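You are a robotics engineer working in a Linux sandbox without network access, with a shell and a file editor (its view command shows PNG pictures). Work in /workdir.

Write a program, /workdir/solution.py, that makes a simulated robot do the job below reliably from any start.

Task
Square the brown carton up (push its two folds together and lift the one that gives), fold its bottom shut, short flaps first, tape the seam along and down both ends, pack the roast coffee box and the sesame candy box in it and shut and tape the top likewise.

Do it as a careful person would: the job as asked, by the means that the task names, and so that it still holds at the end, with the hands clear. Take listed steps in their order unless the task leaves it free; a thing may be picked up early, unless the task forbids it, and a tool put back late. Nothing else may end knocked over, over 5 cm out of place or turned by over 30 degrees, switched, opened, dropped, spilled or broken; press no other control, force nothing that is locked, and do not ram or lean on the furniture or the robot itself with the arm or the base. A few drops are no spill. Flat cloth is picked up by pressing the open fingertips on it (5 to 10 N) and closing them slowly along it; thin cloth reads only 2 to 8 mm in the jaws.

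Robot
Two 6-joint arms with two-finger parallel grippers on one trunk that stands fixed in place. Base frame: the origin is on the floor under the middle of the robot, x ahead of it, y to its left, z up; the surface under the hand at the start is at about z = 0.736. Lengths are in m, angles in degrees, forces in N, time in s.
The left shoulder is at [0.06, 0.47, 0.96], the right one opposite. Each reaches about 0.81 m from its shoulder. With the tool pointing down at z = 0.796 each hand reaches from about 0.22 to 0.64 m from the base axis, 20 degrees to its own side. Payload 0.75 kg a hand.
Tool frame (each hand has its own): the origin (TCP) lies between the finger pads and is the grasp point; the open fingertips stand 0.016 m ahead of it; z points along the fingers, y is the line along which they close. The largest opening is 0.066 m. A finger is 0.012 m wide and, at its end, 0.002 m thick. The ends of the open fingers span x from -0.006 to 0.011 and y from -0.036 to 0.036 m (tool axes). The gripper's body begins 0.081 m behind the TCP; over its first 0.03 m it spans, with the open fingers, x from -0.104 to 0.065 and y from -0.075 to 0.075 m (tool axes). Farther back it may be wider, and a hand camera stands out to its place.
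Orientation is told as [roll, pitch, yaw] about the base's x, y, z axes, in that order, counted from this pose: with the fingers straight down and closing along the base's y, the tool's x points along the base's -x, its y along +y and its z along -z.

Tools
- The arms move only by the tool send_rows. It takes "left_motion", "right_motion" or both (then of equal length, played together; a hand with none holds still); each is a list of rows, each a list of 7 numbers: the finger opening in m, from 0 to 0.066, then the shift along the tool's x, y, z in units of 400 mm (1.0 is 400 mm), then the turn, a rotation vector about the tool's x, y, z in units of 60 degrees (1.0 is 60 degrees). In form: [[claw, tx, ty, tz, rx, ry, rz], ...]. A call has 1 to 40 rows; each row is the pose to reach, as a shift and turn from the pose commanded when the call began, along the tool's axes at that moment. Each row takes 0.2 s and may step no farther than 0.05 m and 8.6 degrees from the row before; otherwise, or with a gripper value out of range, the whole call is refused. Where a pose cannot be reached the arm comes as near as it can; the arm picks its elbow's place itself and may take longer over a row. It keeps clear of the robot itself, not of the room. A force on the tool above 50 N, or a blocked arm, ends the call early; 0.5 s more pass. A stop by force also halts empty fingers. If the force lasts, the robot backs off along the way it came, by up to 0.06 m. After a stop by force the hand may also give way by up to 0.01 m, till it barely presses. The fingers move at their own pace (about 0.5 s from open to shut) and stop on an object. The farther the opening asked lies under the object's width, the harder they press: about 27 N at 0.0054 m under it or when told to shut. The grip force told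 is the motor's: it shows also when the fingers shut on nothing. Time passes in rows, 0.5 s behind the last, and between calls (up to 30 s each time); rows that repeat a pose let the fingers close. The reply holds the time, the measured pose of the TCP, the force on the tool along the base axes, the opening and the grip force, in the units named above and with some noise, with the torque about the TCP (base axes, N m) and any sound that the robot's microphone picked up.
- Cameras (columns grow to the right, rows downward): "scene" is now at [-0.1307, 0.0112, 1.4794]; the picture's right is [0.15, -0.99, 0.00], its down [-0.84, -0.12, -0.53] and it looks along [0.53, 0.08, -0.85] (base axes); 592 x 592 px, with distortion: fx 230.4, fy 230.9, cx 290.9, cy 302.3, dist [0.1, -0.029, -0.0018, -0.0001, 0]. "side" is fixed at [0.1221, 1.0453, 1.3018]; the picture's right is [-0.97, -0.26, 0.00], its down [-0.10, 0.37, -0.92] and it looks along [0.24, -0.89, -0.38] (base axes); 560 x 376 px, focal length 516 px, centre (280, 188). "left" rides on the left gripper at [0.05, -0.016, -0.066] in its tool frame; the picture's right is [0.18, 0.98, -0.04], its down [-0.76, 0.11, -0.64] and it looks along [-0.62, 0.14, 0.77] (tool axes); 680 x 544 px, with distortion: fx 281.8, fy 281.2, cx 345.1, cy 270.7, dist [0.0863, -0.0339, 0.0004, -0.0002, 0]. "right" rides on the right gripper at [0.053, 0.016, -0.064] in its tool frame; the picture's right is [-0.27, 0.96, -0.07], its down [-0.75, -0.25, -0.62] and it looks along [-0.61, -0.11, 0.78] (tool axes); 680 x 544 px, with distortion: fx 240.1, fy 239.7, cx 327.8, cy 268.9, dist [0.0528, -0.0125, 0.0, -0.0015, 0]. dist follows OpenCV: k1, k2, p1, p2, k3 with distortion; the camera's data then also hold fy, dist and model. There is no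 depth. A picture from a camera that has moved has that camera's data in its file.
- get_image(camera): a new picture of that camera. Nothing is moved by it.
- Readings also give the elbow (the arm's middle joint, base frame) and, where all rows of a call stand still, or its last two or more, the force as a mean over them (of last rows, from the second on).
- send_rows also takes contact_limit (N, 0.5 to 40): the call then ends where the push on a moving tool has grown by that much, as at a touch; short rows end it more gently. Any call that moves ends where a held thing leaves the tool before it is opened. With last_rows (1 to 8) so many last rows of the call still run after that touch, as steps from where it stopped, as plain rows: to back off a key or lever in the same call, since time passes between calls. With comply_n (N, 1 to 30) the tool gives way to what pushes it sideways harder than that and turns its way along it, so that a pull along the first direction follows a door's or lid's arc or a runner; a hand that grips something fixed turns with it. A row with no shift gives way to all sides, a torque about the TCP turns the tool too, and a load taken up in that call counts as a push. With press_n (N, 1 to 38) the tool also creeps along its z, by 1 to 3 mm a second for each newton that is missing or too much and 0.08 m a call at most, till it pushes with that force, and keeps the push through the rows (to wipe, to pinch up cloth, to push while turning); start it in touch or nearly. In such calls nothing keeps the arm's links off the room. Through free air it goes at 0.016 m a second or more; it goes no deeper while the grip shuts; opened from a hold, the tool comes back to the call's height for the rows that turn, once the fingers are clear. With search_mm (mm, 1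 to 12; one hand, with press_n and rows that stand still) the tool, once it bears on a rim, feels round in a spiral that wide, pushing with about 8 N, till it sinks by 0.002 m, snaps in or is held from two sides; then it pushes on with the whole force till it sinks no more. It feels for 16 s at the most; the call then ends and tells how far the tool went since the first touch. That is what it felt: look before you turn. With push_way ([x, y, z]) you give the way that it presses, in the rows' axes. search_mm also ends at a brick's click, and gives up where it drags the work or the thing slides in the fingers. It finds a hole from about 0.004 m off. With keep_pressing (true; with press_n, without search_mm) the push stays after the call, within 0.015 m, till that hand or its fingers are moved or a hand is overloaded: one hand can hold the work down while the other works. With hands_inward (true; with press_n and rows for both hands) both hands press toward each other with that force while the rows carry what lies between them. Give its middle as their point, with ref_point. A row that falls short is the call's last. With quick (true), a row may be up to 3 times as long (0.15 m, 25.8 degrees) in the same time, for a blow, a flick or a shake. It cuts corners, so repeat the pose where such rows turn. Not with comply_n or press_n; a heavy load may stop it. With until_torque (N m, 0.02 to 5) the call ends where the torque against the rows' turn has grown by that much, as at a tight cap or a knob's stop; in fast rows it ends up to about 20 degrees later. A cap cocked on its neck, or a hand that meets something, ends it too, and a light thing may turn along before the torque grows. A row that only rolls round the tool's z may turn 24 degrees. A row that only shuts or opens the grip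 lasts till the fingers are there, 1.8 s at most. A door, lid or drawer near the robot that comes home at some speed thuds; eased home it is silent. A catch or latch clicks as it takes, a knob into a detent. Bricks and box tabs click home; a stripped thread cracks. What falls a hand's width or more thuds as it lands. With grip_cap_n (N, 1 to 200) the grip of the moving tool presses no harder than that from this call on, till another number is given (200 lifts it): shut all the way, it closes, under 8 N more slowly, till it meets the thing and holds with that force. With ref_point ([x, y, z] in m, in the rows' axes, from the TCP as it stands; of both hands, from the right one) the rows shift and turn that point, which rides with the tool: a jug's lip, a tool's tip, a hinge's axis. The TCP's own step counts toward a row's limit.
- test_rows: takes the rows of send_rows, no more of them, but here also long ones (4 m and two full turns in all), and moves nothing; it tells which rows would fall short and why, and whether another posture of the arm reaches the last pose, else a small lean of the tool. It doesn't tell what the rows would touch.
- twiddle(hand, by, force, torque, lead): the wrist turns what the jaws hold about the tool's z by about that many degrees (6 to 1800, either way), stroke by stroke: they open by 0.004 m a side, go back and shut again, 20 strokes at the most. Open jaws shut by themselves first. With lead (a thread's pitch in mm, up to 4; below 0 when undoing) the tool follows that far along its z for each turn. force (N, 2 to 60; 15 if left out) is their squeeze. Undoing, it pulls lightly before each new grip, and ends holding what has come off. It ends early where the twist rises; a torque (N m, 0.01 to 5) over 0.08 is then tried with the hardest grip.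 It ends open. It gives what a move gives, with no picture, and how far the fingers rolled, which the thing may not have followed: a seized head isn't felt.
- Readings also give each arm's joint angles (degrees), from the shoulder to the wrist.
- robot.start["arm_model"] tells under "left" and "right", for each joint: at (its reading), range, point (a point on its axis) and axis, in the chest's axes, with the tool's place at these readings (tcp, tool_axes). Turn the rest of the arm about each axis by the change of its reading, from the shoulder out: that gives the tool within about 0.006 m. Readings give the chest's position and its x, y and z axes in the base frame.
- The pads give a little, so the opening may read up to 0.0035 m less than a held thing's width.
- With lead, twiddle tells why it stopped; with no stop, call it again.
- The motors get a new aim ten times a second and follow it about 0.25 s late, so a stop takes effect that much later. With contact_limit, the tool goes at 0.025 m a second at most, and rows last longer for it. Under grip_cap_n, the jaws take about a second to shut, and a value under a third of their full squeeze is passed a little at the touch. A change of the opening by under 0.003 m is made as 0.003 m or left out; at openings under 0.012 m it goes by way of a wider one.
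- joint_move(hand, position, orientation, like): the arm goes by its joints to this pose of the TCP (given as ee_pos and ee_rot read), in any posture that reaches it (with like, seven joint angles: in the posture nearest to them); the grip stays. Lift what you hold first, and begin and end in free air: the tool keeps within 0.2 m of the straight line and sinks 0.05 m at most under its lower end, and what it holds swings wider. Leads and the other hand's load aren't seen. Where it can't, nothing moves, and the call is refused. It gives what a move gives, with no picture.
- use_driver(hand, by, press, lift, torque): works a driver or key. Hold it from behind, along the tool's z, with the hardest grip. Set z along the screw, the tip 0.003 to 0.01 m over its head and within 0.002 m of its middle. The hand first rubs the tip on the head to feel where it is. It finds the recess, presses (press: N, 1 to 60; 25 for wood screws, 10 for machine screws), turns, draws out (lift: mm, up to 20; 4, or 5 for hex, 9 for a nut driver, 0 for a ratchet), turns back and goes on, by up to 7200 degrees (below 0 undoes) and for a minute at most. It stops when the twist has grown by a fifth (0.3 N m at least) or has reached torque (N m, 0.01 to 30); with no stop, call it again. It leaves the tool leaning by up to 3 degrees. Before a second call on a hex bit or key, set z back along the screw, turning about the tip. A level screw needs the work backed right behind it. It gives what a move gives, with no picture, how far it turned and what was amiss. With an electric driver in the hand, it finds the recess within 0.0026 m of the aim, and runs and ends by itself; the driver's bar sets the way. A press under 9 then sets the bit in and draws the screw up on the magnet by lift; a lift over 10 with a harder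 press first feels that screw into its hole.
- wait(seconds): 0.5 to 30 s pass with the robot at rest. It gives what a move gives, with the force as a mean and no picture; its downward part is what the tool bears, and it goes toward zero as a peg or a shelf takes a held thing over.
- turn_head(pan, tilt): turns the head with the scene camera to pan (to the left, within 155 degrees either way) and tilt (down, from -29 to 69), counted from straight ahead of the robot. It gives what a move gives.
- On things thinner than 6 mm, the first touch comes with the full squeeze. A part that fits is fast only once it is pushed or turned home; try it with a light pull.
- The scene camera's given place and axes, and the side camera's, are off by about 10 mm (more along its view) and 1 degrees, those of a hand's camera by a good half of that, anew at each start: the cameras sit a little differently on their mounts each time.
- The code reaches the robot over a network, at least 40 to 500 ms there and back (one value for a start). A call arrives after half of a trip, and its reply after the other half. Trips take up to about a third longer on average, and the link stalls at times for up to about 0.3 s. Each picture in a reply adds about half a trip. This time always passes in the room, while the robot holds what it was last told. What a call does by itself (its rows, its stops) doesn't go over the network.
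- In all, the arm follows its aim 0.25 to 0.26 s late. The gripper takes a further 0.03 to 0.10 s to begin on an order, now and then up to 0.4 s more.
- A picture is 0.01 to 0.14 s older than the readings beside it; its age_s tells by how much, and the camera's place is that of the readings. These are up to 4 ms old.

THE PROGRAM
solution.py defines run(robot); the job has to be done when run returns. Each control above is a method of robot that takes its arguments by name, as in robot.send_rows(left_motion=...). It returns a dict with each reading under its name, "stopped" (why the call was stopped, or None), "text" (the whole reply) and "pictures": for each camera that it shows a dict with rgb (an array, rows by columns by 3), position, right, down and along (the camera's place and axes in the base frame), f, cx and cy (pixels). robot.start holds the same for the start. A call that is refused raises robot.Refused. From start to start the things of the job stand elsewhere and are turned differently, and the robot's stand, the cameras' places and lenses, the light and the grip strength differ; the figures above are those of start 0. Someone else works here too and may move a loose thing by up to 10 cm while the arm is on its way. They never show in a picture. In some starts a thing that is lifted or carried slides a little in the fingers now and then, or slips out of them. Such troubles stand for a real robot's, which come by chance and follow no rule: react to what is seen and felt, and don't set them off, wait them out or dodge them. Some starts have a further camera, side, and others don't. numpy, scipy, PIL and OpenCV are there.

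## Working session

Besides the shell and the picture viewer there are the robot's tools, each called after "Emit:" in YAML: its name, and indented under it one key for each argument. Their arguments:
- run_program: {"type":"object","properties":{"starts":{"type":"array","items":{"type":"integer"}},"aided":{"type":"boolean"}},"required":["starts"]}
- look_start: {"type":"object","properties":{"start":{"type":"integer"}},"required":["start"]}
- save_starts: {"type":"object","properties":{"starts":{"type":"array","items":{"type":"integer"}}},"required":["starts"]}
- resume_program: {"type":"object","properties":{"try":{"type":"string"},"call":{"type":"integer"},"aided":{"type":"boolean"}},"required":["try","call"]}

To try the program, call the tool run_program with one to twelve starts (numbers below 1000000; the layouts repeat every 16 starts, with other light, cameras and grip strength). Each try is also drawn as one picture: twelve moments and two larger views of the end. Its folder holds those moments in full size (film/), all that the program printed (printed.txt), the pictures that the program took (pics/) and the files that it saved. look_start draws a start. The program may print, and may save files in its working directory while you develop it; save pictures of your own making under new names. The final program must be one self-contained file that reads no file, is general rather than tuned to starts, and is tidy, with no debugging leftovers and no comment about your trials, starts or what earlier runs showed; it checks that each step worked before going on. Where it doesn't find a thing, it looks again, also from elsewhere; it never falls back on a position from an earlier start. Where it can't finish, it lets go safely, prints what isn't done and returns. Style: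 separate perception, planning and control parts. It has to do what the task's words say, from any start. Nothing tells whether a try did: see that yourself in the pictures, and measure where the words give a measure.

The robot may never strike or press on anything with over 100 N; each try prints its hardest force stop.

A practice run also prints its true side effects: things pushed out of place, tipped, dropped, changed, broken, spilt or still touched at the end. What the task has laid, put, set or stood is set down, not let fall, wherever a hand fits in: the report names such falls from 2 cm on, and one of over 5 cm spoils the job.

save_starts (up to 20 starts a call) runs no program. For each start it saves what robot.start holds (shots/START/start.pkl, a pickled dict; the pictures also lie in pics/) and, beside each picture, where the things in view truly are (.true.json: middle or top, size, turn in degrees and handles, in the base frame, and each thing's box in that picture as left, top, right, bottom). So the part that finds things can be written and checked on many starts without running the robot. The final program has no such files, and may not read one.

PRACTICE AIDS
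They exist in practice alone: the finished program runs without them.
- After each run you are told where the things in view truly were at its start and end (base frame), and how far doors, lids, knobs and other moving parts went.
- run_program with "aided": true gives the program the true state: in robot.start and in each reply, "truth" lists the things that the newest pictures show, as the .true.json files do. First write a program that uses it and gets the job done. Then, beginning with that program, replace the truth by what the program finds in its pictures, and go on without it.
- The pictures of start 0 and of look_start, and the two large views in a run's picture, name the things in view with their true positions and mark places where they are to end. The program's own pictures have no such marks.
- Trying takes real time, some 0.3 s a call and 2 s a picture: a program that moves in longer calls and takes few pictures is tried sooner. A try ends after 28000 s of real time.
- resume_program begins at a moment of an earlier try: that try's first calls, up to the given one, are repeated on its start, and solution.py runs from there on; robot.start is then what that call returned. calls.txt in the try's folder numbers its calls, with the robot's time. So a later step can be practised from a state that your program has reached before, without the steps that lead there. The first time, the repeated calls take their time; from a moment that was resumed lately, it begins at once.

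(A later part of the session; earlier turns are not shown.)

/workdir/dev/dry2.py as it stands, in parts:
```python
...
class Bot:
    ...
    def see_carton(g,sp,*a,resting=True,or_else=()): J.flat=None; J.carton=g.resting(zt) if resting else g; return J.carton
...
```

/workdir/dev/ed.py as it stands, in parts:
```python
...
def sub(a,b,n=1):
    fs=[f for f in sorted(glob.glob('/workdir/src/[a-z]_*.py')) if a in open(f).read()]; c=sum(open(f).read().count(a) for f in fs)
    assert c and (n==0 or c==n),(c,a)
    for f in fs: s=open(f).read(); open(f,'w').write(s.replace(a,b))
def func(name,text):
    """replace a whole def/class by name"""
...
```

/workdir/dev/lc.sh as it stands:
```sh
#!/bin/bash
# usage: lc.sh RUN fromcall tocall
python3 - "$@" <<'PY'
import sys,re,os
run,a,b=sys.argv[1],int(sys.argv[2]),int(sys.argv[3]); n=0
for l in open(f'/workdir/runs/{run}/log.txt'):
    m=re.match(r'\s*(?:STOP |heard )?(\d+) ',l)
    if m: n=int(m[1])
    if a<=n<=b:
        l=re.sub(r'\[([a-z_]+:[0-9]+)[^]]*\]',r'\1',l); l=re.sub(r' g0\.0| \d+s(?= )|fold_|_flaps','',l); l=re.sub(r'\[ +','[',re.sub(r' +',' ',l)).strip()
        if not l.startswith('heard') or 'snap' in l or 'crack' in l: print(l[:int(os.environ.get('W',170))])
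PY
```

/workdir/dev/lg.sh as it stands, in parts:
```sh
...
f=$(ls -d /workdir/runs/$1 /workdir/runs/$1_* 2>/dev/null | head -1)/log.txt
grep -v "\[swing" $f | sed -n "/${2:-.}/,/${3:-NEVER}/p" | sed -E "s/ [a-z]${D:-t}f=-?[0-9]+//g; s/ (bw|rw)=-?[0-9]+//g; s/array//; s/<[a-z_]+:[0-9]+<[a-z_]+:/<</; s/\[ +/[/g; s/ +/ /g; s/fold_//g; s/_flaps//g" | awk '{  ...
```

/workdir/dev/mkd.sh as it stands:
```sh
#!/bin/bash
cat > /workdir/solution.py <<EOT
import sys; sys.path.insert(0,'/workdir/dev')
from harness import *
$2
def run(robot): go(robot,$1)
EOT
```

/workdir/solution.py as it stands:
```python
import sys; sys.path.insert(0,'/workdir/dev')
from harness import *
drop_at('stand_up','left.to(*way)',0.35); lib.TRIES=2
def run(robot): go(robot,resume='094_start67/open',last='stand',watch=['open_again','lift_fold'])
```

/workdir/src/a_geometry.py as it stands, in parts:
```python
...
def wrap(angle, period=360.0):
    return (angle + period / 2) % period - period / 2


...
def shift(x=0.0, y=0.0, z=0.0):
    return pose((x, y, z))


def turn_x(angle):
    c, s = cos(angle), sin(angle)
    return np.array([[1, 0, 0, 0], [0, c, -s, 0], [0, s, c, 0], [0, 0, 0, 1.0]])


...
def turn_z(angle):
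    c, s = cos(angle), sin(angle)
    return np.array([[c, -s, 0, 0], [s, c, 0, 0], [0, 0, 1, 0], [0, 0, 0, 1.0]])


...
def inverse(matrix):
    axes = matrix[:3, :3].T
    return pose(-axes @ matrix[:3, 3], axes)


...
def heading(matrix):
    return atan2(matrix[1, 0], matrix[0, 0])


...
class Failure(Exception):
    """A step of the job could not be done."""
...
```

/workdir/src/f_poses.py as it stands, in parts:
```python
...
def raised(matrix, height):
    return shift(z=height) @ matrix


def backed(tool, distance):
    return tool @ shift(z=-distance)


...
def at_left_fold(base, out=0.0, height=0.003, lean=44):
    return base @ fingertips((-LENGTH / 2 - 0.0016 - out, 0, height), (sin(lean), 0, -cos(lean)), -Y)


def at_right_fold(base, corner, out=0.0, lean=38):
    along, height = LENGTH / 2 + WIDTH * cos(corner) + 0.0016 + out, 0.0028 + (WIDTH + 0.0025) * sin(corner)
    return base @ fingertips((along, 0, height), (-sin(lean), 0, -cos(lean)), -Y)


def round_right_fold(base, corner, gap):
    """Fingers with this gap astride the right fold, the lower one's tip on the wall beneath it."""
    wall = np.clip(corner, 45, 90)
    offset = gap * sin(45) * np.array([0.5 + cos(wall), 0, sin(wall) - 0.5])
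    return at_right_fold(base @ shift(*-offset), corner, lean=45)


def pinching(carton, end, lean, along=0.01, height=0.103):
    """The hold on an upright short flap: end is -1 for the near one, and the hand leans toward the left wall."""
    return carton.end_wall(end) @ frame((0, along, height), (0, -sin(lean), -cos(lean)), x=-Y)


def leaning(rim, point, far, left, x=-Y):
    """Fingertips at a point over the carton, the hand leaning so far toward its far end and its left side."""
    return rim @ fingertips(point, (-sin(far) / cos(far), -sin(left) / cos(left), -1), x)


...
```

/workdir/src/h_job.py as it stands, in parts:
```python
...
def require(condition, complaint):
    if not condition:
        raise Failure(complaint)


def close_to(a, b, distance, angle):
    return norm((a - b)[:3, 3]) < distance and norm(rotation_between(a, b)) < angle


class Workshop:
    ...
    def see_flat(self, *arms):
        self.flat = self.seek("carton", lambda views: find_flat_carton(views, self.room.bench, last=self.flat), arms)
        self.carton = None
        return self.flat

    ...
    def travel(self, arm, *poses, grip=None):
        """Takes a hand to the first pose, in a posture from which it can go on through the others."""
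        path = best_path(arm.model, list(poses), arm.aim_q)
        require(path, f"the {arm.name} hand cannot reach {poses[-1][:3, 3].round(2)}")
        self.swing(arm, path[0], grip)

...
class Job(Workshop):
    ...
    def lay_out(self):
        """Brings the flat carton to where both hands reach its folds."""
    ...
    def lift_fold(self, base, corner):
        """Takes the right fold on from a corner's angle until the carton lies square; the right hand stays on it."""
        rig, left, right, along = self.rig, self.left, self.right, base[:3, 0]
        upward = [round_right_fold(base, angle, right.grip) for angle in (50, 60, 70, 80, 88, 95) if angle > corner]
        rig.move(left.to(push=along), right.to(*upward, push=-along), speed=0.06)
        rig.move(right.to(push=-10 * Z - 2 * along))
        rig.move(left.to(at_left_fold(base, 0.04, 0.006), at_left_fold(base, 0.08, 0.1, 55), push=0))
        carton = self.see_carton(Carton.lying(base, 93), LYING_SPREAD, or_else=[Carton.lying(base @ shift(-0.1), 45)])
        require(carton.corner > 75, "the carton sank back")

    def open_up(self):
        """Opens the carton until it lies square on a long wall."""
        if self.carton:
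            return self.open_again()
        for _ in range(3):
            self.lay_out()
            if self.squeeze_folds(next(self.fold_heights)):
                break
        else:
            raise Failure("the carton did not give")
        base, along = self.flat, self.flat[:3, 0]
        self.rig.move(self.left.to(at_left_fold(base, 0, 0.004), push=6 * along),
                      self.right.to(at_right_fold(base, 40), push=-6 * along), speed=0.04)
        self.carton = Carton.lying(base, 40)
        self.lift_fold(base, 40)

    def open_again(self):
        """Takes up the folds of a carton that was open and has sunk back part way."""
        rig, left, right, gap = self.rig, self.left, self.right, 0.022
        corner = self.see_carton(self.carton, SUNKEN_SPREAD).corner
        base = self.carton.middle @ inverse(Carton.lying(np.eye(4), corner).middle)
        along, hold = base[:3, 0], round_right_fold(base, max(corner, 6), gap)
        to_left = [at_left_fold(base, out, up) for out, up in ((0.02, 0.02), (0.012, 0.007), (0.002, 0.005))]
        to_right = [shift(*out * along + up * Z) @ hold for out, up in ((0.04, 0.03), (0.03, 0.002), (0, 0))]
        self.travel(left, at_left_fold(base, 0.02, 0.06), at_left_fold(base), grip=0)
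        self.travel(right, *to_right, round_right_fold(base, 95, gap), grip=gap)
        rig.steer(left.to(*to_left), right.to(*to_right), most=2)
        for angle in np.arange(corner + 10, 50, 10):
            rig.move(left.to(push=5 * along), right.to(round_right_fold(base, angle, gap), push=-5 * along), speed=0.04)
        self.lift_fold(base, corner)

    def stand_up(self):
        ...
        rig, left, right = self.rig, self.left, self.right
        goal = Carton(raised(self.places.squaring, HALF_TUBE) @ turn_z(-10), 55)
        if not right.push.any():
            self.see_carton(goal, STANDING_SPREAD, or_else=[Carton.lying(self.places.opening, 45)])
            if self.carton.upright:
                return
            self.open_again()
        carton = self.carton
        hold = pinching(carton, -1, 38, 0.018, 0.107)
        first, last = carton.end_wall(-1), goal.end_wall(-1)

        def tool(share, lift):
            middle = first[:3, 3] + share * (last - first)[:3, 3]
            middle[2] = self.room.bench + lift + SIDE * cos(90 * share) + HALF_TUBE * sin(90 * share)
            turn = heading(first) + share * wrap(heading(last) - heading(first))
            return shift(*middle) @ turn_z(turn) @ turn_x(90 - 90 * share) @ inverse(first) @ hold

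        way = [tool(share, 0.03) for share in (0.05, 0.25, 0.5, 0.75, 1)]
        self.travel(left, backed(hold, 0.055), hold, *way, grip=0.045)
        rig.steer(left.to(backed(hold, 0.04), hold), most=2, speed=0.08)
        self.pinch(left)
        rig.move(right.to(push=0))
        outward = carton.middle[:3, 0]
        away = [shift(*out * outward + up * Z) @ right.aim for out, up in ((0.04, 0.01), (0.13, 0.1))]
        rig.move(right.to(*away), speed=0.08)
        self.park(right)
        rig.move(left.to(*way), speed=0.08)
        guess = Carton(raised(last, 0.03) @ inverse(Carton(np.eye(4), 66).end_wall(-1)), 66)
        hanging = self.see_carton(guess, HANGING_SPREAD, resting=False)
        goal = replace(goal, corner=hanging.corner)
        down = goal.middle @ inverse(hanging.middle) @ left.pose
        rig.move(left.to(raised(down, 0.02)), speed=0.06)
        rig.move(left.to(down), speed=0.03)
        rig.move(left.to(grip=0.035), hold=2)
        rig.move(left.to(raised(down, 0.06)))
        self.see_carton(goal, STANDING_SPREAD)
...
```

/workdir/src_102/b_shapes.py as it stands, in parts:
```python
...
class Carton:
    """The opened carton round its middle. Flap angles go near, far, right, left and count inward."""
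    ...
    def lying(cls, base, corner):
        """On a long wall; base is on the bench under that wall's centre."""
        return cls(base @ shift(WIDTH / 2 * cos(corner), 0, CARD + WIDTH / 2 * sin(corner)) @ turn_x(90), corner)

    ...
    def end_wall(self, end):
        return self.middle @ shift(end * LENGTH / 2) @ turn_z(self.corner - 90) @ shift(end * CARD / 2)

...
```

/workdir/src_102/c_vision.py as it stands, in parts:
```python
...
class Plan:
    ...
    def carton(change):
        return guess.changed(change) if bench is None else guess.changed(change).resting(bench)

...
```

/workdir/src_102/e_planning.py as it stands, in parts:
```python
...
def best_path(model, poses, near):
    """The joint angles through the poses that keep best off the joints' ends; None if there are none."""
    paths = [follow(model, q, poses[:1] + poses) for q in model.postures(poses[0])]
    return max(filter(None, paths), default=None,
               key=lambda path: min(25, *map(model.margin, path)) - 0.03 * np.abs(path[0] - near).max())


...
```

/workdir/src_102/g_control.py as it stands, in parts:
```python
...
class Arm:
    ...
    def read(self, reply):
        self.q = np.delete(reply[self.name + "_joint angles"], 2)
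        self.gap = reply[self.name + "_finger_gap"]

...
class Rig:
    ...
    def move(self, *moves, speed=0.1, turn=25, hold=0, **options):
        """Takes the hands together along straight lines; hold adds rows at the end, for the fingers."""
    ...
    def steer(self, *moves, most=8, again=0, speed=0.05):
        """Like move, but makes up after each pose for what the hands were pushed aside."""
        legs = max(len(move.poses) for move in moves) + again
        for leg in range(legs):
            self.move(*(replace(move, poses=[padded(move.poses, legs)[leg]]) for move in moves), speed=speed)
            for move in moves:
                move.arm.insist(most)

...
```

```bash
cd /workdir/dev && python3 - <<'E'
from ed import *
func('round_right_fold','''
def round_right_fold(base, corner, gap):
    """Fingers with this gap astride the right fold, the lower one's tip on the wall beneath it."""
    wall = np.clip(corner, 45, 90)
    offset = (0.25 + wall / 300) * (cos(wall) * X + sin(wall) * Z) + sin(45) / 2 * (X - Z)
    return at_right_fold(base @ shift(*-gap * offset), corner, lean=45)
''')
sub("self.rig, self.left, self.right, 0.022","self.rig, self.left, self.right, 0.03")
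sub('''def leaning(rim, point''','''def standing_way(carton, goal, bench, lean):
    """The left hand's hold on the lying carton, and its poses as it turns it upright, just over the goal."""
    first, last, way = carton.end_wall(-1), goal.end_wall(-1), [pinching(carton, -1, lean, 0.018, 0.107)]
    for share in (0.05, 0.25, 0.5, 0.75, 1):
        middle = first[:3, 3] + share * (last - first)[:3, 3]
        middle[2] = bench + 0.03 + SIDE * cos(90 * share) + HALF_TUBE * sin(90 * share)
        turn = heading(first) + share * wrap(heading(last) - heading(first))
        way.append(shift(*middle) @ turn_z(turn) @ turn_x(90 - 90 * share) @ inverse(first) @ way[0])
    return way


def leaning(rim, point''')
s=open('../src/h_job.py').read()
a=s.index("        hold = pinching(carton, -1, 38, 0.018, 0.107)"); b=s.index("        self.travel(left, backed(hold, 0.055), hold, *way")
s=s[:a]+'''        for lean in (38, 44, 50):
            hold, *way = standing_way(carton, goal, self.room.bench, lean)
            path = best_path(left.model, [backed(hold, 0.055), hold, *way], left.aim_q)
            if path and min(map(left.model.margin, path)) > 8:
                break
'''+s[b:]
s=s.replace("guess = Carton(raised(last, 0.03) @","guess = Carton(raised(goal.end_wall(-1), 0.03) @")
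open('../src/h_job.py','w').write(s)
E
cd ..; dev/mkd.sh "resume='094_start67/open',last='square',show=True" "drop_at('stand_up','left.to(*way)',0.35)"
```

```text
(no output)
```

Emit:
resume_program:
  try: "094_start67"
  call: 150
  aided: true

```text
start 67: the program ran to its end; ended at 363 s after 71 calls; force stops 0; side effects: none; picture: runs/106_start67/film.png
truly, at the start (base frame, m): brown carton middle [0.497, 0.006, 0.736], turned -99.0 degrees; roast coffee box middle [0.394, 0.18, 0.766], turned 160.0 degrees; brown carton inside top [0.453, 0.013, 0.813], turned -99.0 degrees; sesame candy box middle [0.571, 0.158, 0.755], turned 174.0 degrees; brown carton back bottom flap middle [0.386, -0.128, 0.745], turned to 0.0 degrees (shut 90.0, open 0.0); brown carton back wall middle [0.473, -0.142, 0.745], turned to 178.0 degrees (shut 90.0, open 0.0); brown carton front bottom flap middle [0.41, 0.02, 0.736], turned to 0.0 degrees (shut 90.0, open 0.0); brown carton left bottom flap middle [0.419, 0.054, 0.742], turned to 0.0 degrees (shut 90.0, open 0.0); brown carton left wall middle [0.503, 0.041, 0.742], turned to 2.0 degrees (shut 90.0, open 0.0); brown carton back top flap middle [0.561, -0.156, 0.745], turned to 0.0 degrees (shut 90.0, open 0.0); brown carton front top flap middle [0.585, -0.008, 0.736], turned to 0.0 degrees (shut 90.0, open 0.0); brown carton left top flap middle [0.587, 0.027, 0.742], turned to 0.0 degrees (shut 90.0, open 0.0)
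truly, at the end (base frame, m): brown carton middle [0.355, -0.096, 0.861], turned -26.0 degrees; roast coffee box middle [0.499, 0.532, 0.766], turned -171.0 degrees; brown carton inside top [0.388, -0.027, 0.905], turned -26.0 degrees; sesame candy box middle [0.375, 0.4, 0.755], turned 168.0 degrees; brown carton right bottom flap middle [0.488, -0.076, 0.946], turned to 0.4 degrees (shut 90.0, open 0.0); brown carton left bottom flap middle [0.287, 0.022, 0.946], turned to 0.0 degrees (shut 90.0, open 0.0); brown carton back bottom flap middle [0.421, 0.043, 0.95], turned to -0.7 degrees (shut 90.0, open 0.0); brown carton front bottom flap middle [0.355, -0.096, 0.95], turned to 0.0 degrees (shut 90.0, open 0.0); brown carton right wall middle [0.488, -0.076, 0.861], turned to 90.5 degrees (shut 90.0, open 0.0); brown carton left wall middle [0.287, 0.022, 0.861], turned to 90.5 degrees (shut 90.0, open 0.0); brown carton back wall middle [0.42, 0.043, 0.861], turned to 89.5 degrees (shut 90.0, open 0.0); brown carton right top flap middle [0.488, -0.076, 0.776], turned to -0.1 degrees (shut 90.0, open 0.0); brown carton left top flap middle [0.287, 0.022, 0.776], turned to 0.0 degrees (shut 90.0, open 0.0); brown carton back top flap middle [0.42, 0.042, 0.772], turned to 1.5 degrees (shut 90.0, open 0.0); brown carton front top flap middle [0.355, -0.096, 0.772], turned to 1.3 degrees (shut 90.0, open 0.0); red tape gun middle [0.549, -0.414, 0.763], turned -26.0 degrees
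truly, parts that move: brown carton back bottom flap turns from 90 (shut) to 0 (open) degrees: 0 at the start, -0.9 to 0 on the way, -0.7 at the end; brown carton back wall turns from 90 (shut) to 0 (open) degrees: 178 at the start, 45 to 178 on the way, 89.5 at the end; brown carton front bottom flap turns from 90 (shut) to 0 (open) degrees: 0 at the start, 0 to 1.2 on the way, 0 at the end; brown carton left bottom flap turns from 90 (shut) to 0 (open) degrees: 0 at the start, -5.2 to 2.9 on the way, 0 at the end; brown carton left wall turns from 90 (shut) to 0 (open) degrees: 2 at the start, 2 to 135 on the way, 90.5 at the end; brown carton back top flap turns from 90 (shut) to 0 (open) degrees: 0 at the start, -0.2 to 1.5 on the way, 1.5 at the end; brown carton front top flap turns from 90 (shut) to 0 (open) degrees: 0 at the start, 0 to 1.4 on the way, 1.3 at the end; brown carton left top flap turns from 90 (shut) to 0 (open) degrees: 0 at the start, 0 to 0 on the way, 0 at the end
resumed dq [np.float64(0.0), np.float64(0.0)]
DROPPED 159
159 Trying again, because dropped for a test
168 see_carton [stand_up:413] [0.401 0.005 0.78 ] h-117.1 tilt90 c40 [1 1 4 0] err [ 1 -1  0] |  sup [0.02, 0.39, 0.41, 1.0] 1.7s
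170 see_carton [open_again:396<stand_up:416] [0.402 0.005 0.78 ] h-116.9 tilt90 c40 [1 1 4 0] err [ 2 -1  0] |  sup [1.0] 0.2s
STOP 177 lift_fold:371<open_again:406<stand_up:416 stopped in row 4 (right hand): the held thing left the tool; the commanded pose is now the measured one
182 see_carton [lift_fold:374<open_again:406<stand_up:416] [0.432 0.063 0.807] h-117.5 tilt90 c94 [0 0 0 0] err [ 2 -2  0][ 1 -2  0][ 2 -3  0][ 1 -3  1] | bbf=-1 btf=0 bw=86 fbf=1 ftf=1 lbf=-1 ltf=0 lw=94 rbf=-0 rtf=-0 rw=94 sup [0.96, 0.51, 0.26, 0.73] 1.0s
STOP 188 stand_up:426 stopped in row 3 (right hand): the held thing left the tool; the commanded pose is now the measured one
STOP 189 stand_up:426 stopped in row 1 (right hand): the held thing left the tool; the commanded pose is now the measured one
196 see_carton [stand_up:433] [ 0.387 -0.021  0.866] h-39.3 tilt5 c59 [0 0 0 0] err [-4 -1 -3][-5 -3 -5][-4 -2  5][-2 -1  6] | bbf=-0 btf=0 bw=120 fbf=1 ftf=1 lbf=-5 ltf=0 lw=60 rbf=-0 rtf=-0 rw=60 sup [0.88] 0.1s
202 see_carton [stand_up:440] [ 0.409 -0.02   0.856] h-33.7 tilt0 c56 [1 1 0 2] err [ 3 -2  0][ 2 -3  0][ 3 -1  0][ 4 -1  0] | bbf=-1 btf=0 bw=123 fbf=1 ftf=1 lbf=-1 ltf=0 lw=57 rbf=-0 rtf=-0 rw=57 sup [0.89] 0.2s
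210 see_carton [take_flaps:454<square_up:473] [ 0.408 -0.019  0.856] h-34.3 tilt0 c57 [0 1 1 1] err [ 2 -1  0][ 2 -1  0][ 2 -1  0][ 2 -1  0] | bbf=-1 btf=0 bw=123 fbf=1 ftf=1 lbf=-1 ltf=0 lw=57 rbf=-0 rtf=-0 rw=57 sup [0.87] 0.6s
220 see_carton [square_up:480] [ 0.396 -0.023  0.856] h-25.0 tilt0 c89 [ 0  3 -1  1] err [ 1 -2  0][ 3 -1  0][ 1 -3  0][ 3 -3  0] | bbf=-1 btf=2 bw=90 fbf=0 ftf=1 lbf=0 ltf=0 lw=90 rbf=0 rtf=-0 rw=90 sup [0.96] 0.2s
reached square 221 362.8
```

```bash
cd /workdir; dev/mkd.sh "resume='094_start67/room',last='stand',show=True" "
_lf=Job.lift_fold; N=[0]
def lf(J,*a):
    N[0]+=1
    if N[0]==1: raise Failure('test')
    return _lf(J,*a)
Job.lift_fold=lf; Job.calibrate_again=lambda J:None"
```

```text
(no output)
```

Emit:
resume_program:
  try: "094_start67"
  call: 109
  aided: true

```text
start 67: the program ran to its end; ended at 293 s after 84 calls; force stops 0; side effects: none; picture: runs/107_start67/film.png
truly, at the start (base frame, m): brown carton middle [0.497, 0.006, 0.736], turned -99.0 degrees; roast coffee box middle [0.394, 0.18, 0.766], turned 160.0 degrees; brown carton inside top [0.453, 0.013, 0.813], turned -99.0 degrees; sesame candy box middle [0.571, 0.158, 0.755], turned 174.0 degrees; brown carton back bottom flap middle [0.386, -0.128, 0.745], turned to 0.0 degrees (shut 90.0, open 0.0); brown carton back wall middle [0.473, -0.142, 0.745], turned to 178.0 degrees (shut 90.0, open 0.0); brown carton front bottom flap middle [0.41, 0.02, 0.736], turned to 0.0 degrees (shut 90.0, open 0.0); brown carton left bottom flap middle [0.419, 0.054, 0.742], turned to 0.0 degrees (shut 90.0, open 0.0); brown carton left wall middle [0.503, 0.041, 0.742], turned to 2.0 degrees (shut 90.0, open 0.0); brown carton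 back top flap middle [0.561, -0.156, 0.745], turned to 0.0 degrees (shut 90.0, open 0.0); brown carton front top flap middle [0.585, -0.008, 0.736], turned to 0.0 degrees (shut 90.0, open 0.0); brown carton left top flap middle [0.587, 0.027, 0.742], turned to 0.0 degrees (shut 90.0, open 0.0)
truly, at the end (base frame, m): brown carton middle [0.434, 0.725, 0.768], turned -116.0 degrees; roast coffee box middle [0.499, 0.532, 0.766], turned -171.0 degrees; brown carton inside top [0.377, 0.753, 0.829], turned -116.0 degrees; sesame candy box middle [0.371, 0.39, 0.755], turned 158.0 degrees; brown carton back top flap middle [0.438, 0.559, 0.825], turned to -0.1 degrees (shut 90.0, open 0.0); brown carton right top flap middle [0.423, 0.526, 0.806], turned to 0.9 degrees (shut 90.0, open 0.0); brown carton back wall middle [0.361, 0.597, 0.801], turned to 168.3 degrees (shut 90.0, open 0.0); brown carton right wall middle [0.35, 0.561, 0.783], turned to 11.7 degrees (shut 90.0, open 0.0); brown carton back bottom flap middle [0.284, 0.634, 0.777], turned to -0.5 degrees (shut 90.0, open 0.0); brown carton right bottom flap middle [0.276, 0.597, 0.76], turned to 0.8 degrees (shut 90.0, open 0.0); brown carton front top flap middle [0.511, 0.687, 0.793], turned to 0.6 degrees (shut 90.0, open 0.0); brown carton left top flap middle [0.519, 0.725, 0.809], turned to 0.0 degrees (shut 90.0, open 0.0); brown carton left wall middle [0.445, 0.76, 0.786], turned to 11.7 degrees (shut 90.0, open 0.0); brown carton front bottom flap middle [0.357, 0.762, 0.745], turned to 2.0 degrees (shut 90.0, open 0.0); brown carton left bottom flap middle [0.372, 0.796, 0.764], turned to -1.1 degrees (shut 90.0, open 0.0); red tape gun middle [0.549, -0.414, 0.763], turned -26.0 degrees
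truly, parts that move: brown carton back bottom flap turns from 90 (shut) to 0 (open) degrees: 0 at the start, -0.5 to 0.1 on the way, -0.5 at the end; brown carton back wall turns from 90 (shut) to 0 (open) degrees: 178 at the start, 102.5 to 178 on the way, 168.3 at the end; brown carton front bottom flap turns from 90 (shut) to 0 (open) degrees: 0 at the start, 0 to 2 on the way, 2 at the end; brown carton left bottom flap turns from 90 (shut) to 0 (open) degrees: 0 at the start, -1.1 to 0.2 on the way, -1.1 at the end; brown carton left wall turns from 90 (shut) to 0 (open) degrees: 2 at the start, 2 to 77.5 on the way, 11.7 at the end; brown carton back top flap turns from 90 (shut) to 0 (open) degrees: 0 at the start, -0.1 to 0.2 on the way, -0.1 at the end; brown carton front top flap turns from 90 (shut) to 0 (open) degrees: 0 at the start, 0 to 1.6 on the way, 0.6 at the end; brown carton left top flap turns from 90 (shut) to 0 (open) degrees: 0 at the start, 0 to 0 on the way, 0 at the end
resumed dq [np.float64(0.0), np.float64(0.0)]
111 see_flat [lay_out:331] [0.503 0.012 0.728] -98.8 err [0 0 0] 0.0 sup [0.99, 0.97] 0.3s
115 see_flat [slide_flat:310<lay_out:333] [0.503 0.012 0.728] -98.9 err [0 0 0] -0.0 sup [0.99, 0.95] 0.2s
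132 see_flat [lay_out:331] [0.411 0.039 0.728] -100.1 err [ 0 -1  0] 0.7 sup [0.93, 0.86] 0.2s
136 see_flat [lay_out:331<open_up:382] [0.411 0.039 0.728] -100.1 err [0 0 0] 0.4 sup [0.94, 0.87] 0.2s
142 see_flat [squeeze_folds:342<open_up:383] [0.411 0.04  0.728] -100.2 err [0 0 0] 0.3 sup [0.86, 0.47] 0.4s
151 Trying again, because test
159 see_carton [open_again:396<open_up:380] [ 0.406 -0.002  0.741] h-99.6 tilt90 c7 [0 0 0 0] err [ 3 -1  0] |  sup [0.97] 0.1s
STOP 169 lift_fold:371<open_again:406<open_up:380 stopped in row 4 (right hand): the held thing left the tool; the commanded pose is now the measured one
174 see_carton [lift_fold:374<open_again:406<open_up:380] [0.492 0.155 0.768] h-97.9 tilt90 c29 [0 0 0 0] err [ 44 -96 -10][ 63  39 -82][ 61  40 -65][ 62  44 -62] | bbf=0 btf=0 bw=166 fbf=1 ftf=1 lbf=0 ltf=0 lw=14 rbf=0 rtf=0 rw=14 sup [0.31, 0.31, 0.32, 0.29, 0.54, 0.54] 2.2s
174 Trying again, because the carton sank back
STOP 178 clear_hand:893<let_go:899 stopped in row 3 (right hand): the held thing left the tool; the commanded pose is now the measured one
185 see_carton [open_again:396<open_up:380] FAILED (the carton does not look as it should) guess [0.492 0.155 0.768] h-97.9 tilt90 c29 [0 0 0 0] err [ 154 -260 -224][ 153 -241 -273][ 163 -161 -110][ 164 -180  -61] | bbf=-0 btf=0 bw=157 fbf=0 ftf=0 lbf=0 ltf=0 lw=23 rbf=1 rtf=1 rw=23 sup [0.0, 0.37, 0.18] 1.0s
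185 Trying again, because the carton does not look as it should
193 see_carton [open_again:396<open_up:380] FAILED (the carton does not look as it should) guess [0.492 0.155 0.768] h-97.9 tilt90 c29 [0 0 0 0] err [  73 -466    8][ 145 -337  -25][ 155 -301   -7][  62 -501  -10] | bbf=-0 btf=-0 bw=168 fbf=2 ftf=1 lbf=-1 ltf=0 lw=12 rbf=1 rtf=1 rw=12 sup [0.0, 0.44, 0.19] 1.2s
FAIL open Failure('the carton does not look as it should') 193 [910, 380, 396, 90, 21]
```

View /workdir/runs/107_start67/film.png

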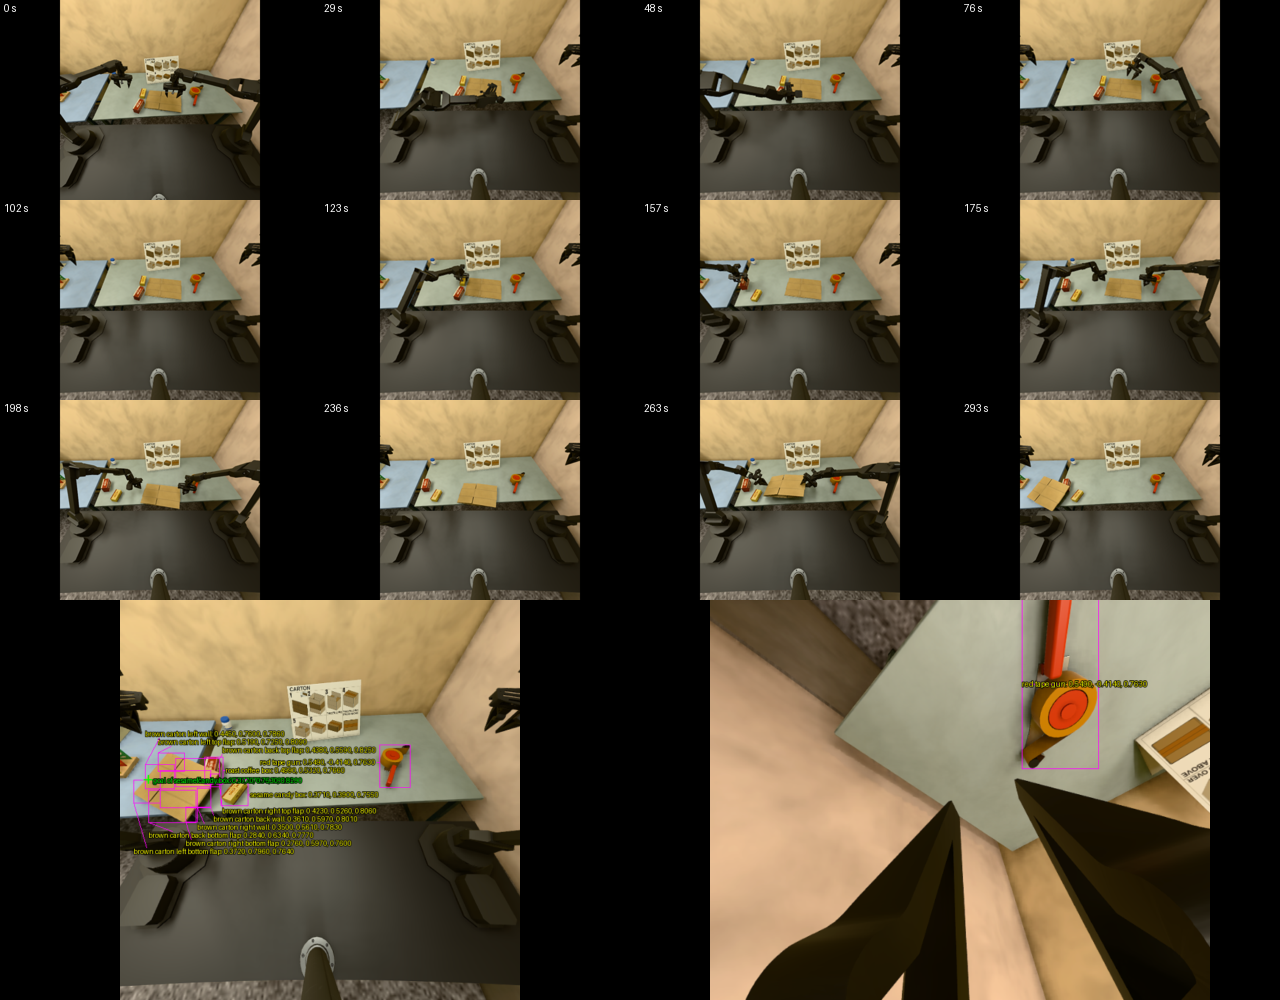

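```bash
cd /workdir && W=150 dev/lc.sh 107_start67 143 181
```

```text
143 squeeze_folds:350 l [436 179 798] lag[2 0 2] F[-1 1 1] | r [362 -248 804] lag[0 0 -1] F[4 2 -4]
144 squeeze_folds:352 l [440 175 762] lag[-3 -1 0] F[-4 3 2] | r [365 -242 772] lag[-1 0 -1] F[-3 -2 3]
145 squeeze_folds:352 l [437 169 748] lag[0 0 1] F[-3 2 2] | r [363 -236 756] lag[1 -1 0] F[-3 -2 4]
146 squeeze_folds:352 l [438 165 743] lag[-2 0 -1] F[-5 4 4] | r [364 -234 751] lag[1 1 0] F[-2 -2 3]
147 squeeze_folds:353 l [440 162 743] lag[-5 -4 -1] F[-5 5 4] | r [367 -227 751] lag[-1 1 0] F[-3 -3 2]
148 squeeze_folds:354 l [440 161 743] lag[-5 -1 -1] F[5 9 0] | r [366 -225 751] lag[0 -3 0] F[-4 -9 0]
149 squeeze_folds:355 r [365 -227 765] lag[1 -1 1] F[2 -6 -6]
150 squeeze_folds:358 l [438 159 743] lag[-3 1 -1] F[3 8 0] | r [371 -215 809] lag[-3 0 -1] F[-3 -8 -2]
151 open_up:388 l [438 160 743] lag[-3 0 0] F[3 4 -4] | r [375 -191 846] lag[-3 -3 -4] F[0 -6 -2]
151 Trying again, because test
152 clear_hand:881 l [439 161 743] lag[-1 -1 0] F[-6 4 5]
153 clear_hand:893 l [446 206 794] lag[1 1 0] F[5 -1 -3]
154 clear_hand:881 r [372 -183 850] lag[-1 -1 -2] F[-1 0 -2]
155 clear_hand:893 r [363 -226 903] lag[1 -1 0] F[3 2 -2]
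156 swing:132 l [363 558 1121] lag[-2 0 -4] F[1 0 -2]
157 swing:132 r [373 -545 1124] lag[0 -1 -4] F[-2 1 -3]
159 see_carton open_again:396 [0.406 -0.002 0.741] h-99.6 tilt90 c7 [0 0 0 0] err [3 -1 0] | sup [0.97] 0.1s
160 swing:132 l [443 212 798] lag[2 0 1] F[0 0 3]
161 swing:132 r [375 -219 792] lag[-3 1 0] F[1 1 2] g30.0
162 open_again:403 l [446 211 760] lag[-1 1 0] F[-4 0 3] | r [376 -219 792] lag[-3 1 0] F[1 0 2] g30.0
163 open_again:403 l [444 204 746] lag[-1 0 0] F[-4 2 2] | r [375 -209 764] lag[-1 1 0] F[-3 -2 4] g30.0
164 open_again:403 l [443 195 744] lag[-1 -1 0] F[-4 2 3] | r [380 -178 763] lag[0 -1 -1] F[-4 -2 3] g30.0
165 open_again:405 l [439 186 745] lag[3 8 -1] F[-3 4 1] | r [379 -169 790] lag[1 -4 -3] F[-1 -2 -3] g30.0
166 open_again:405 l [439 186 745] lag[3 8 -1] F[-4 4 1] | r [381 -160 814] lag[0 -4 -2] F[-2 -4 -3] g30.4
167 open_again:405 l [439 186 745] lag[3 8 -1] F[-3 5 2] | r [384 -146 838] lag[0 -4 -3] F[-1 -3 -4] g30.4
168 open_again:405 l [440 187 745] lag[2 7 0] F[-3 7 2] | r [389 -133 857] lag[-2 0 -3] F[-1 -6 -2] g30.8
STOP 169 lift_fold:371<open_again:406<open_up:380 stopped in row 4 (right hand): the held thing left the tool; the commanded pose is now the measured 
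q [18.0, 44.0, 0.0, 100.0, 66.9, 49.2, -41.0] [34.0, 19.6, 0.0, 115.6, 72.1, 33.5, -20.8]
170 lift_fold:371 l [450 207 742] lag[-8 -13 2] F[-1 9 7] | r [418 -44 883] lag[-13 17 5] F[-5 -17 6] g56.6
171 lift_fold:372 r [414 -41 882] lag[-9 14 7] F[0 -11 8] g56.9
172 lift_fold:373 l [462 307 821] lag[-6 -34 17] F[3 16 -12]
174 see_carton lift_fold:374 [0.492 0.155 0.768] h-97.9 tilt90 c29 [0 0 0 0] err [44 -96 -10][63 39 -82][61 40 -65][62 44 -62] | bbf=0 btf=0 bw=166 fb
174 Trying again, because the carton sank back
175 clear_hand:881 l [460 314 814] lag[2 -7 7] F[0 4 -2]
176 clear_hand:893 l [460 335 862] lag[9 27 2] F[-2 -10 -5]
177 clear_hand:881 r [381 -14 877] lag[6 -7 -2] F[4 8 -1] g30.8
STOP 178 clear_hand:893<let_go:899 stopped in row 3 (right hand): the held thing left the tool; the commanded pose is now the measured one
q [-6.4, 30.2, 0.0, 101.3, 55.6, 74.0, -39.9] [44.5, 23.7, 0.0, 102.3, 55.8, 33.1, 6.0]
179 clear_hand:893 r [379 -69 922] lag[1 0 3] F[4 3 -2] g28.9
180 swing:132 l [363 556 1118] lag[-2 2 -1] F[0 0 -2]
```

```bash
cd /workdir && grep -n "done room\|done open\|Trying\|STOP" runs/102_start76/log.txt | cut -c1-160 | head -12; awk '/== open/,/done open/' runs/102_start76/log.txt | grep -v "slide_flat\|swing\|   q " | sed -E 's/<[a-z_]+:[0-9]+//g; s/ +/ /g; s/ g0.0//g' | cut -c1-150 | tail -42
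```

```text
47:done room1: call 87 t=154
65:done room: call 107 t=182
140:STOP 191 squeeze_folds:338<open_up:364 stopped in row 1 (right hand): the force on the tool passed its limit at 50 N (the readings are from after the stop);
143:192 Trying again, because stopped in row 1 (right hand): the force on the tool passed its limi
186:243 Trying again, because the carton does not look as it should
203:261 Trying again, because the carton sank back
220:done open: call 280 t=464
484:575 Trying again, because the sesame candy box does not go in
507:STOP 601 swing:132<travel:139<pack:826 heard: thud stopped in row 11 (left hand): the held thing left the tool; the commanded pose is now the measured one
511:602 Trying again, because stopped in row 11 (left hand): the held thing left the tool; the com
537:STOP 645 swing:132<travel:139<pack:826 stopped in row 4 (left hand): the held thing left the tool; the commanded pose is now the measured one
540:646 Trying again, because stopped in row 4 (left hand): the held thing left the tool; the comm
223 see_flat [lay_out:311] [0.399 0.041 0.739] -99.1 err [6 0 0] -0.4 sup [0.93, 0.89] 0.3s
229 see_flat [squeeze_folds:322] [0.399 0.042 0.739] -98.8 err [6 0 0] -0.1 sup [0.73, 0.46] 0.5s
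 230 360s [squeeze_folds:330] l [423 182 809] lag[1 0 1] F[ 0 -1 1] | r [ 355 -246 814] lag[1 0 1] F[1 1 2]
 231 361s [squeeze_folds:332] l [423 176 774] lag[-1 1 0] F[-4 2 3] | r [ 359 -242 782] lag[-1 1 -1] F[-3 -1 3]
 232 362s [squeeze_folds:332] l [422 172 759] lag[-1 0 1] F[-3 1 2] | r [ 358 -236 767] lag[1 0 0] F[-2 -1 3]
 233 363s [squeeze_folds:332] l [423 169 755] lag[-2 -1 -2] F[-5 4 6] | r [ 360 -231 762] lag[-1 0 0] F[-2 -1 3]
 234 364s [squeeze_folds:333] l [425 166 754] lag[-5 -5 -1] F[-6 8 8] | r [ 360 -225 761] lag[0 0 0] F[-3 -3 3]
 235 366s [squeeze_folds:334] l [424 162 755] lag[-3 1 -1] F[2 9 1] | r [ 360 -223 761] lag[ 0 -3 0] F[-3 -8 -2]
 236 367s [squeeze_folds:335] r [ 356 -225 775] lag[ 4 -2 2] F[ 2 -5 -4]
 237 369s [squeeze_folds:338] l [421 158 755] lag[-1 4 -1] F[0 7 3] | r [ 363 -212 820] lag[-1 -2 -2] F[-2 -7 -3]
 238 371s [open_up:369] l [420 159 755] lag[1 3 0] F[ 2 3 -3] | r [ 365 -188 856] lag[ 0 -5 -3] F[ 0 -4 -2]
 239 375s [lift_fold:352] l [423 164 755] lag[-3 -1 -1] F[ 4 0 -2] | r [391 -73 907] lag[-6 5 -2] F[ -4 -10 4]
 240 376s [lift_fold:353] r [387 -75 898] lag[-2 7 6] F[ 0 -5 4]
 241 378s [lift_fold:354] l [431 243 846] lag[2 0 2] F[ 5 -2 -3]
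243 see_carton [lift_fold:355] FAILED (the carton does not look as it should) guess [0.4 0.046 0.818] h-98.8 tilt90 c93 [0 0 0 0] err [ 7 -39 -49][ 12
243 Trying again, because the carton does not look as it should
 244 383s [clear_hand:860] l [431 243 846] lag[0 0 0] F[ 3 0 -3]
 245 385s [clear_hand:872] l [442 300 887] lag[-2 0 -1] F[ 0 -1 -3]
 246 386s [clear_hand:860] r [379 -67 898] lag[ 0 -2 -2] F[ 0 1 -4]
 247 388s [clear_hand:872] r [ 371 -117 946] lag[1 0 1] F[ 3 3 -2]
251 see_carton [open_again:377] [0.395 0.006 0.755] h-97.3 tilt90 c10 [0 0 0 0] err [10 0 0] | sup [0.9] 0.1s
 254 410s [open_again:383] l [425 220 770] lag[0 0 0] F[-3 2 3] | r [ 367 -225 812] lag[1 0 2] F[1 0 2] g23.9
 255 412s [open_again:383] l [425 213 756] lag[-1 -1 0] F[-3 2 3] | r [ 373 -200 791] lag[-1 0 -2] F[-3 -2 3] g23.9
 256 413s [open_again:383] l [425 204 755] lag[-2 -2 -1] F[-3 3 3] | r [ 376 -182 770] lag[-2 1 0] F[-2 -3 3] g23.9
 257 418s [lift_fold:352] l [425 203 755] lag[-2 0 -1] F[-2 4 4] | r [392 -20 898] lag[ 2 -2 -1] F[-4 -4 0] g23.9
 258 420s [lift_fold:353] r [388 -22 889] lag[6 1 8] F[1 0 1] g23.9
 259 422s [lift_fold:354] l [431 279 848] lag[2 2 0] F[ 0 0 -2]
261 see_carton [lift_fold:355] [0.397 0.016 0.754] h-97.2 tilt90 c9 [0 0 0 0] err [10 0 0][ 9 -1 -4][ 9 0 -3][10 0 -3] | bbf=0 btf=0 bw=170 fbf=0 ftf=
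261 Trying again, because the carton sank back
 262 425s [clear_hand:860] l [430 279 849] lag[ 0 0 -1] F[ 5 0 -3]
 263 427s [clear_hand:872] l [440 336 889] lag[-2 0 -1] F[ 0 0 -4]
 264 428s [clear_hand:860] r [389 -19 892] lag[ 0 -3 -3] F[ 1 0 -3] g23.9
 265 430s [clear_hand:872] r [382 -71 938] lag[1 0 0] F[ 4 3 -2] g23.9
269 see_carton [open_again:377] [0.397 0.016 0.752] h-97.0 tilt90 c7 [0 0 0 0] err [11 0 0] | sup [0.92] 0.1s
 272 448s [open_again:383] l [426 230 771] lag[ 0 1 -1] F[-4 2 2] | r [ 370 -216 808] lag[2 1 0] F[1 0 2] g23.9
 273 449s [open_again:383] l [426 225 756] lag[-1 -2 0] F[-4 0 3] | r [ 375 -190 784] lag[-1 -1 -1] F[-1 -2 3] g23.9
 274 451s [open_again:383] l [427 216 755] lag[-3 -3 -1] F[-6 5 7] | r [ 379 -174 764] lag[-3 2 0] F[-5 -6 7] g23.9
 275 456s [lift_fold:352] l [430 216 755] lag[-6 -3 0] F[0 8 2] | r [404 -8 917] lag[ -7 -3 -21] F[-4 -8 14] g23.0
 276 458s [lift_fold:353] r [404 -8 917] lag[ -7 -3 -20] F[ 3 -1 19] g22.1
 277 460s [lift_fold:354] l [431 289 847] lag[2 3 1] F[-1 0 -3]
279 see_carton [lift_fold:355] [0.409 0.103 0.818] h-96.9 tilt90 c92 [0 0 0 0] err [9 0 0][10 0 0][6 0 0][8 0 0] | bbf=0 btf=0 bw=88 fbf=0 ftf=0 lbf=-
done open: call 280 t=464
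```

```bash
cd /workdir/dev && python3 - <<'E'
from ed import *
func('squeeze_folds','''
    def see_folds(self, *arms):
        """The lower wall's pose and the corner's angle of a carton that is still flat or has sunk back."""
        if not self.carton:
            return self.see_flat(*arms), 2
        carton = self.see_carton(self.carton, SUNKEN_SPREAD, *arms)
        return carton.middle @ inverse(Carton.lying(np.eye(4), carton.corner).middle), carton.corner

    def squeeze_folds(self, expected, corner):
        """Pushes the folds together and lifts the right one, which gives if the fingertip is level with its hinge."""
        rig, left, right, offset = self.rig, self.left, self.right, next(self.fold_heights)
        self.travel(left, at_left_fold(expected, 0.02, 0.06), at_left_fold(expected), grip=OPEN)
        self.travel(right, raised(at_right_fold(expected, corner, 0.02), 0.055), at_right_fold(expected, corner),
                    at_right_fold(expected, 95, lean=45), grip=OPEN)
        base, corner = self.see_folds(left, right)
        if not close_to(base, expected, 0.015, 4):
            return False
        along = base[:3, 0]

        def at(out, height, force=0, more=0):
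            return (left.to(raised(at_left_fold(base, out), height), push=force * along),
                    right.to(raised(at_right_fold(base, corner + more, out), height + offset), push=-force * along))

        rig.move(left.to(grip=0), right.to(grip=0))
        for out, height in ((0.014, 0.02), (0.009, 0.006), (0.005, 0)):
            rig.steer(*at(out, height), most=1.5)
        rig.move(*at(-0.002, 0), speed=0.02)
        rig.move(*at(0, 0, 7))
        rig.move(at(0, 0.015, 7)[1], speed=0.03)
        span = self.span()
        for force in range(7, 20, 3):
            rig.move(*at(0, 0, force, 22), speed=0.04)
            require(self.span() > span - 0.035, "the fingers slipped off a fold")
            if self.span() < span - 0.006:
                rig.move(left.to(at_left_fold(base, 0, 0.004), push=6 * along),
                         right.to(at_right_fold(base, 40), push=-6 * along), speed=0.04)
                self.lift_fold(base, 40)
                return True
        rig.move(*at(0, 0.003, 7), speed=0.04)
        rig.move(*at(0.015, 0.003), speed=0.04)
        rig.move(*at(0.02, 0.05))
        return False
''')
sub('''        upward = [round_right_fold(base, angle, right.grip)''','''        self.carton = Carton.lying(base, corner)
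        upward = [round_right_fold(base, angle, right.grip)''')
func('open_up','''
    def open_up(self):
        """Opens the carton until it lies square on a long wall."""
        for _ in range(3):
            if not self.carton:
                self.lay_out()
            base, corner = self.see_folds()
            if corner > 22:
                return self.open_again(base, corner)
            if self.squeeze_folds(base, corner):
                return
        raise Failure("the carton did not give")
''')
func('open_again','''
    def open_again(self, base, corner):
        """Takes up the folds of a carton that was open and has sunk back half way."""
        left, right, gap = self.left, self.right, 0.03
        along, hold = base[:3, 0], round_right_fold(base, corner, gap)
        to_left = [at_left_fold(base, out, up) for out, up in ((0.02, 0.02), (0.012, 0.007), (0.002, 0.004))]
        to_right = [shift(*out * along + up * Z) @ hold for out, up in ((0.04, 0.03), (0.03, 0.002), (0, 0))]
        self.travel(left, at_left_fold(base, 0.02, 0.06), at_left_fold(base), grip=0)
        self.travel(right, *to_right, round_right_fold(base, 95, gap), grip=gap)
        self.rig.steer(left.to(*to_left), right.to(*to_right), most=2)
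        self.lift_fold(base, corner)
''')
sub('''            self.open_again()
''','''            self.open_up()
''')
sub("for angle in (50, 60, 70, 80, 88, 95) if angle > corner]","for angle in (40, 50, 60, 70, 80, 88, 95)\n                  if angle > corner]")
E
grep -n "def find_carton" -A22 ../src/c_vision.py
```

```text
309:def find_carton(views, guesses, spread, bench=None):
310-    """The opened carton near one of the guesses, or None; with the bench's height given, it rests on it."""
311-    support, carton = max((fit_carton(views, guess, spread, bench) for guess in guesses), key=lambda pair: pair[0])
312-    return carton if support else None
313-
314-
315-def find_gun(views, bench, last=None):
316-    """The base of the tape gun lying on the bench, or None; it is sought by its colours, and where it was last."""
317-    first = views[0]
318-    red = first.warm & (first.warmth > 0.6) & (first.hue > 0.7)
319-    orange = first.warm & (first.warmth > 1.0) & (first.hue < 0.62)
320-
321-    def radius(x, y):
322-        return np.hypot(x - ROLL[0], y - ROLL[1])
323-
324-    def handle(x, y):
325-        return (np.abs(x + 0.088) < 0.065) & (np.abs(y + 0.0175) < 0.012)
326-
327-    def shape(values):
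328-        return gun_shape(placed(values))
329-
330-    layers = [(first.votes(red), lambda x, y: (radius(x, y) < 0.033) | handle(x, y)),
331-              (first.votes(orange), lambda x, y: np.abs(radius(x, y) - 0.048) < 0.007)]
```

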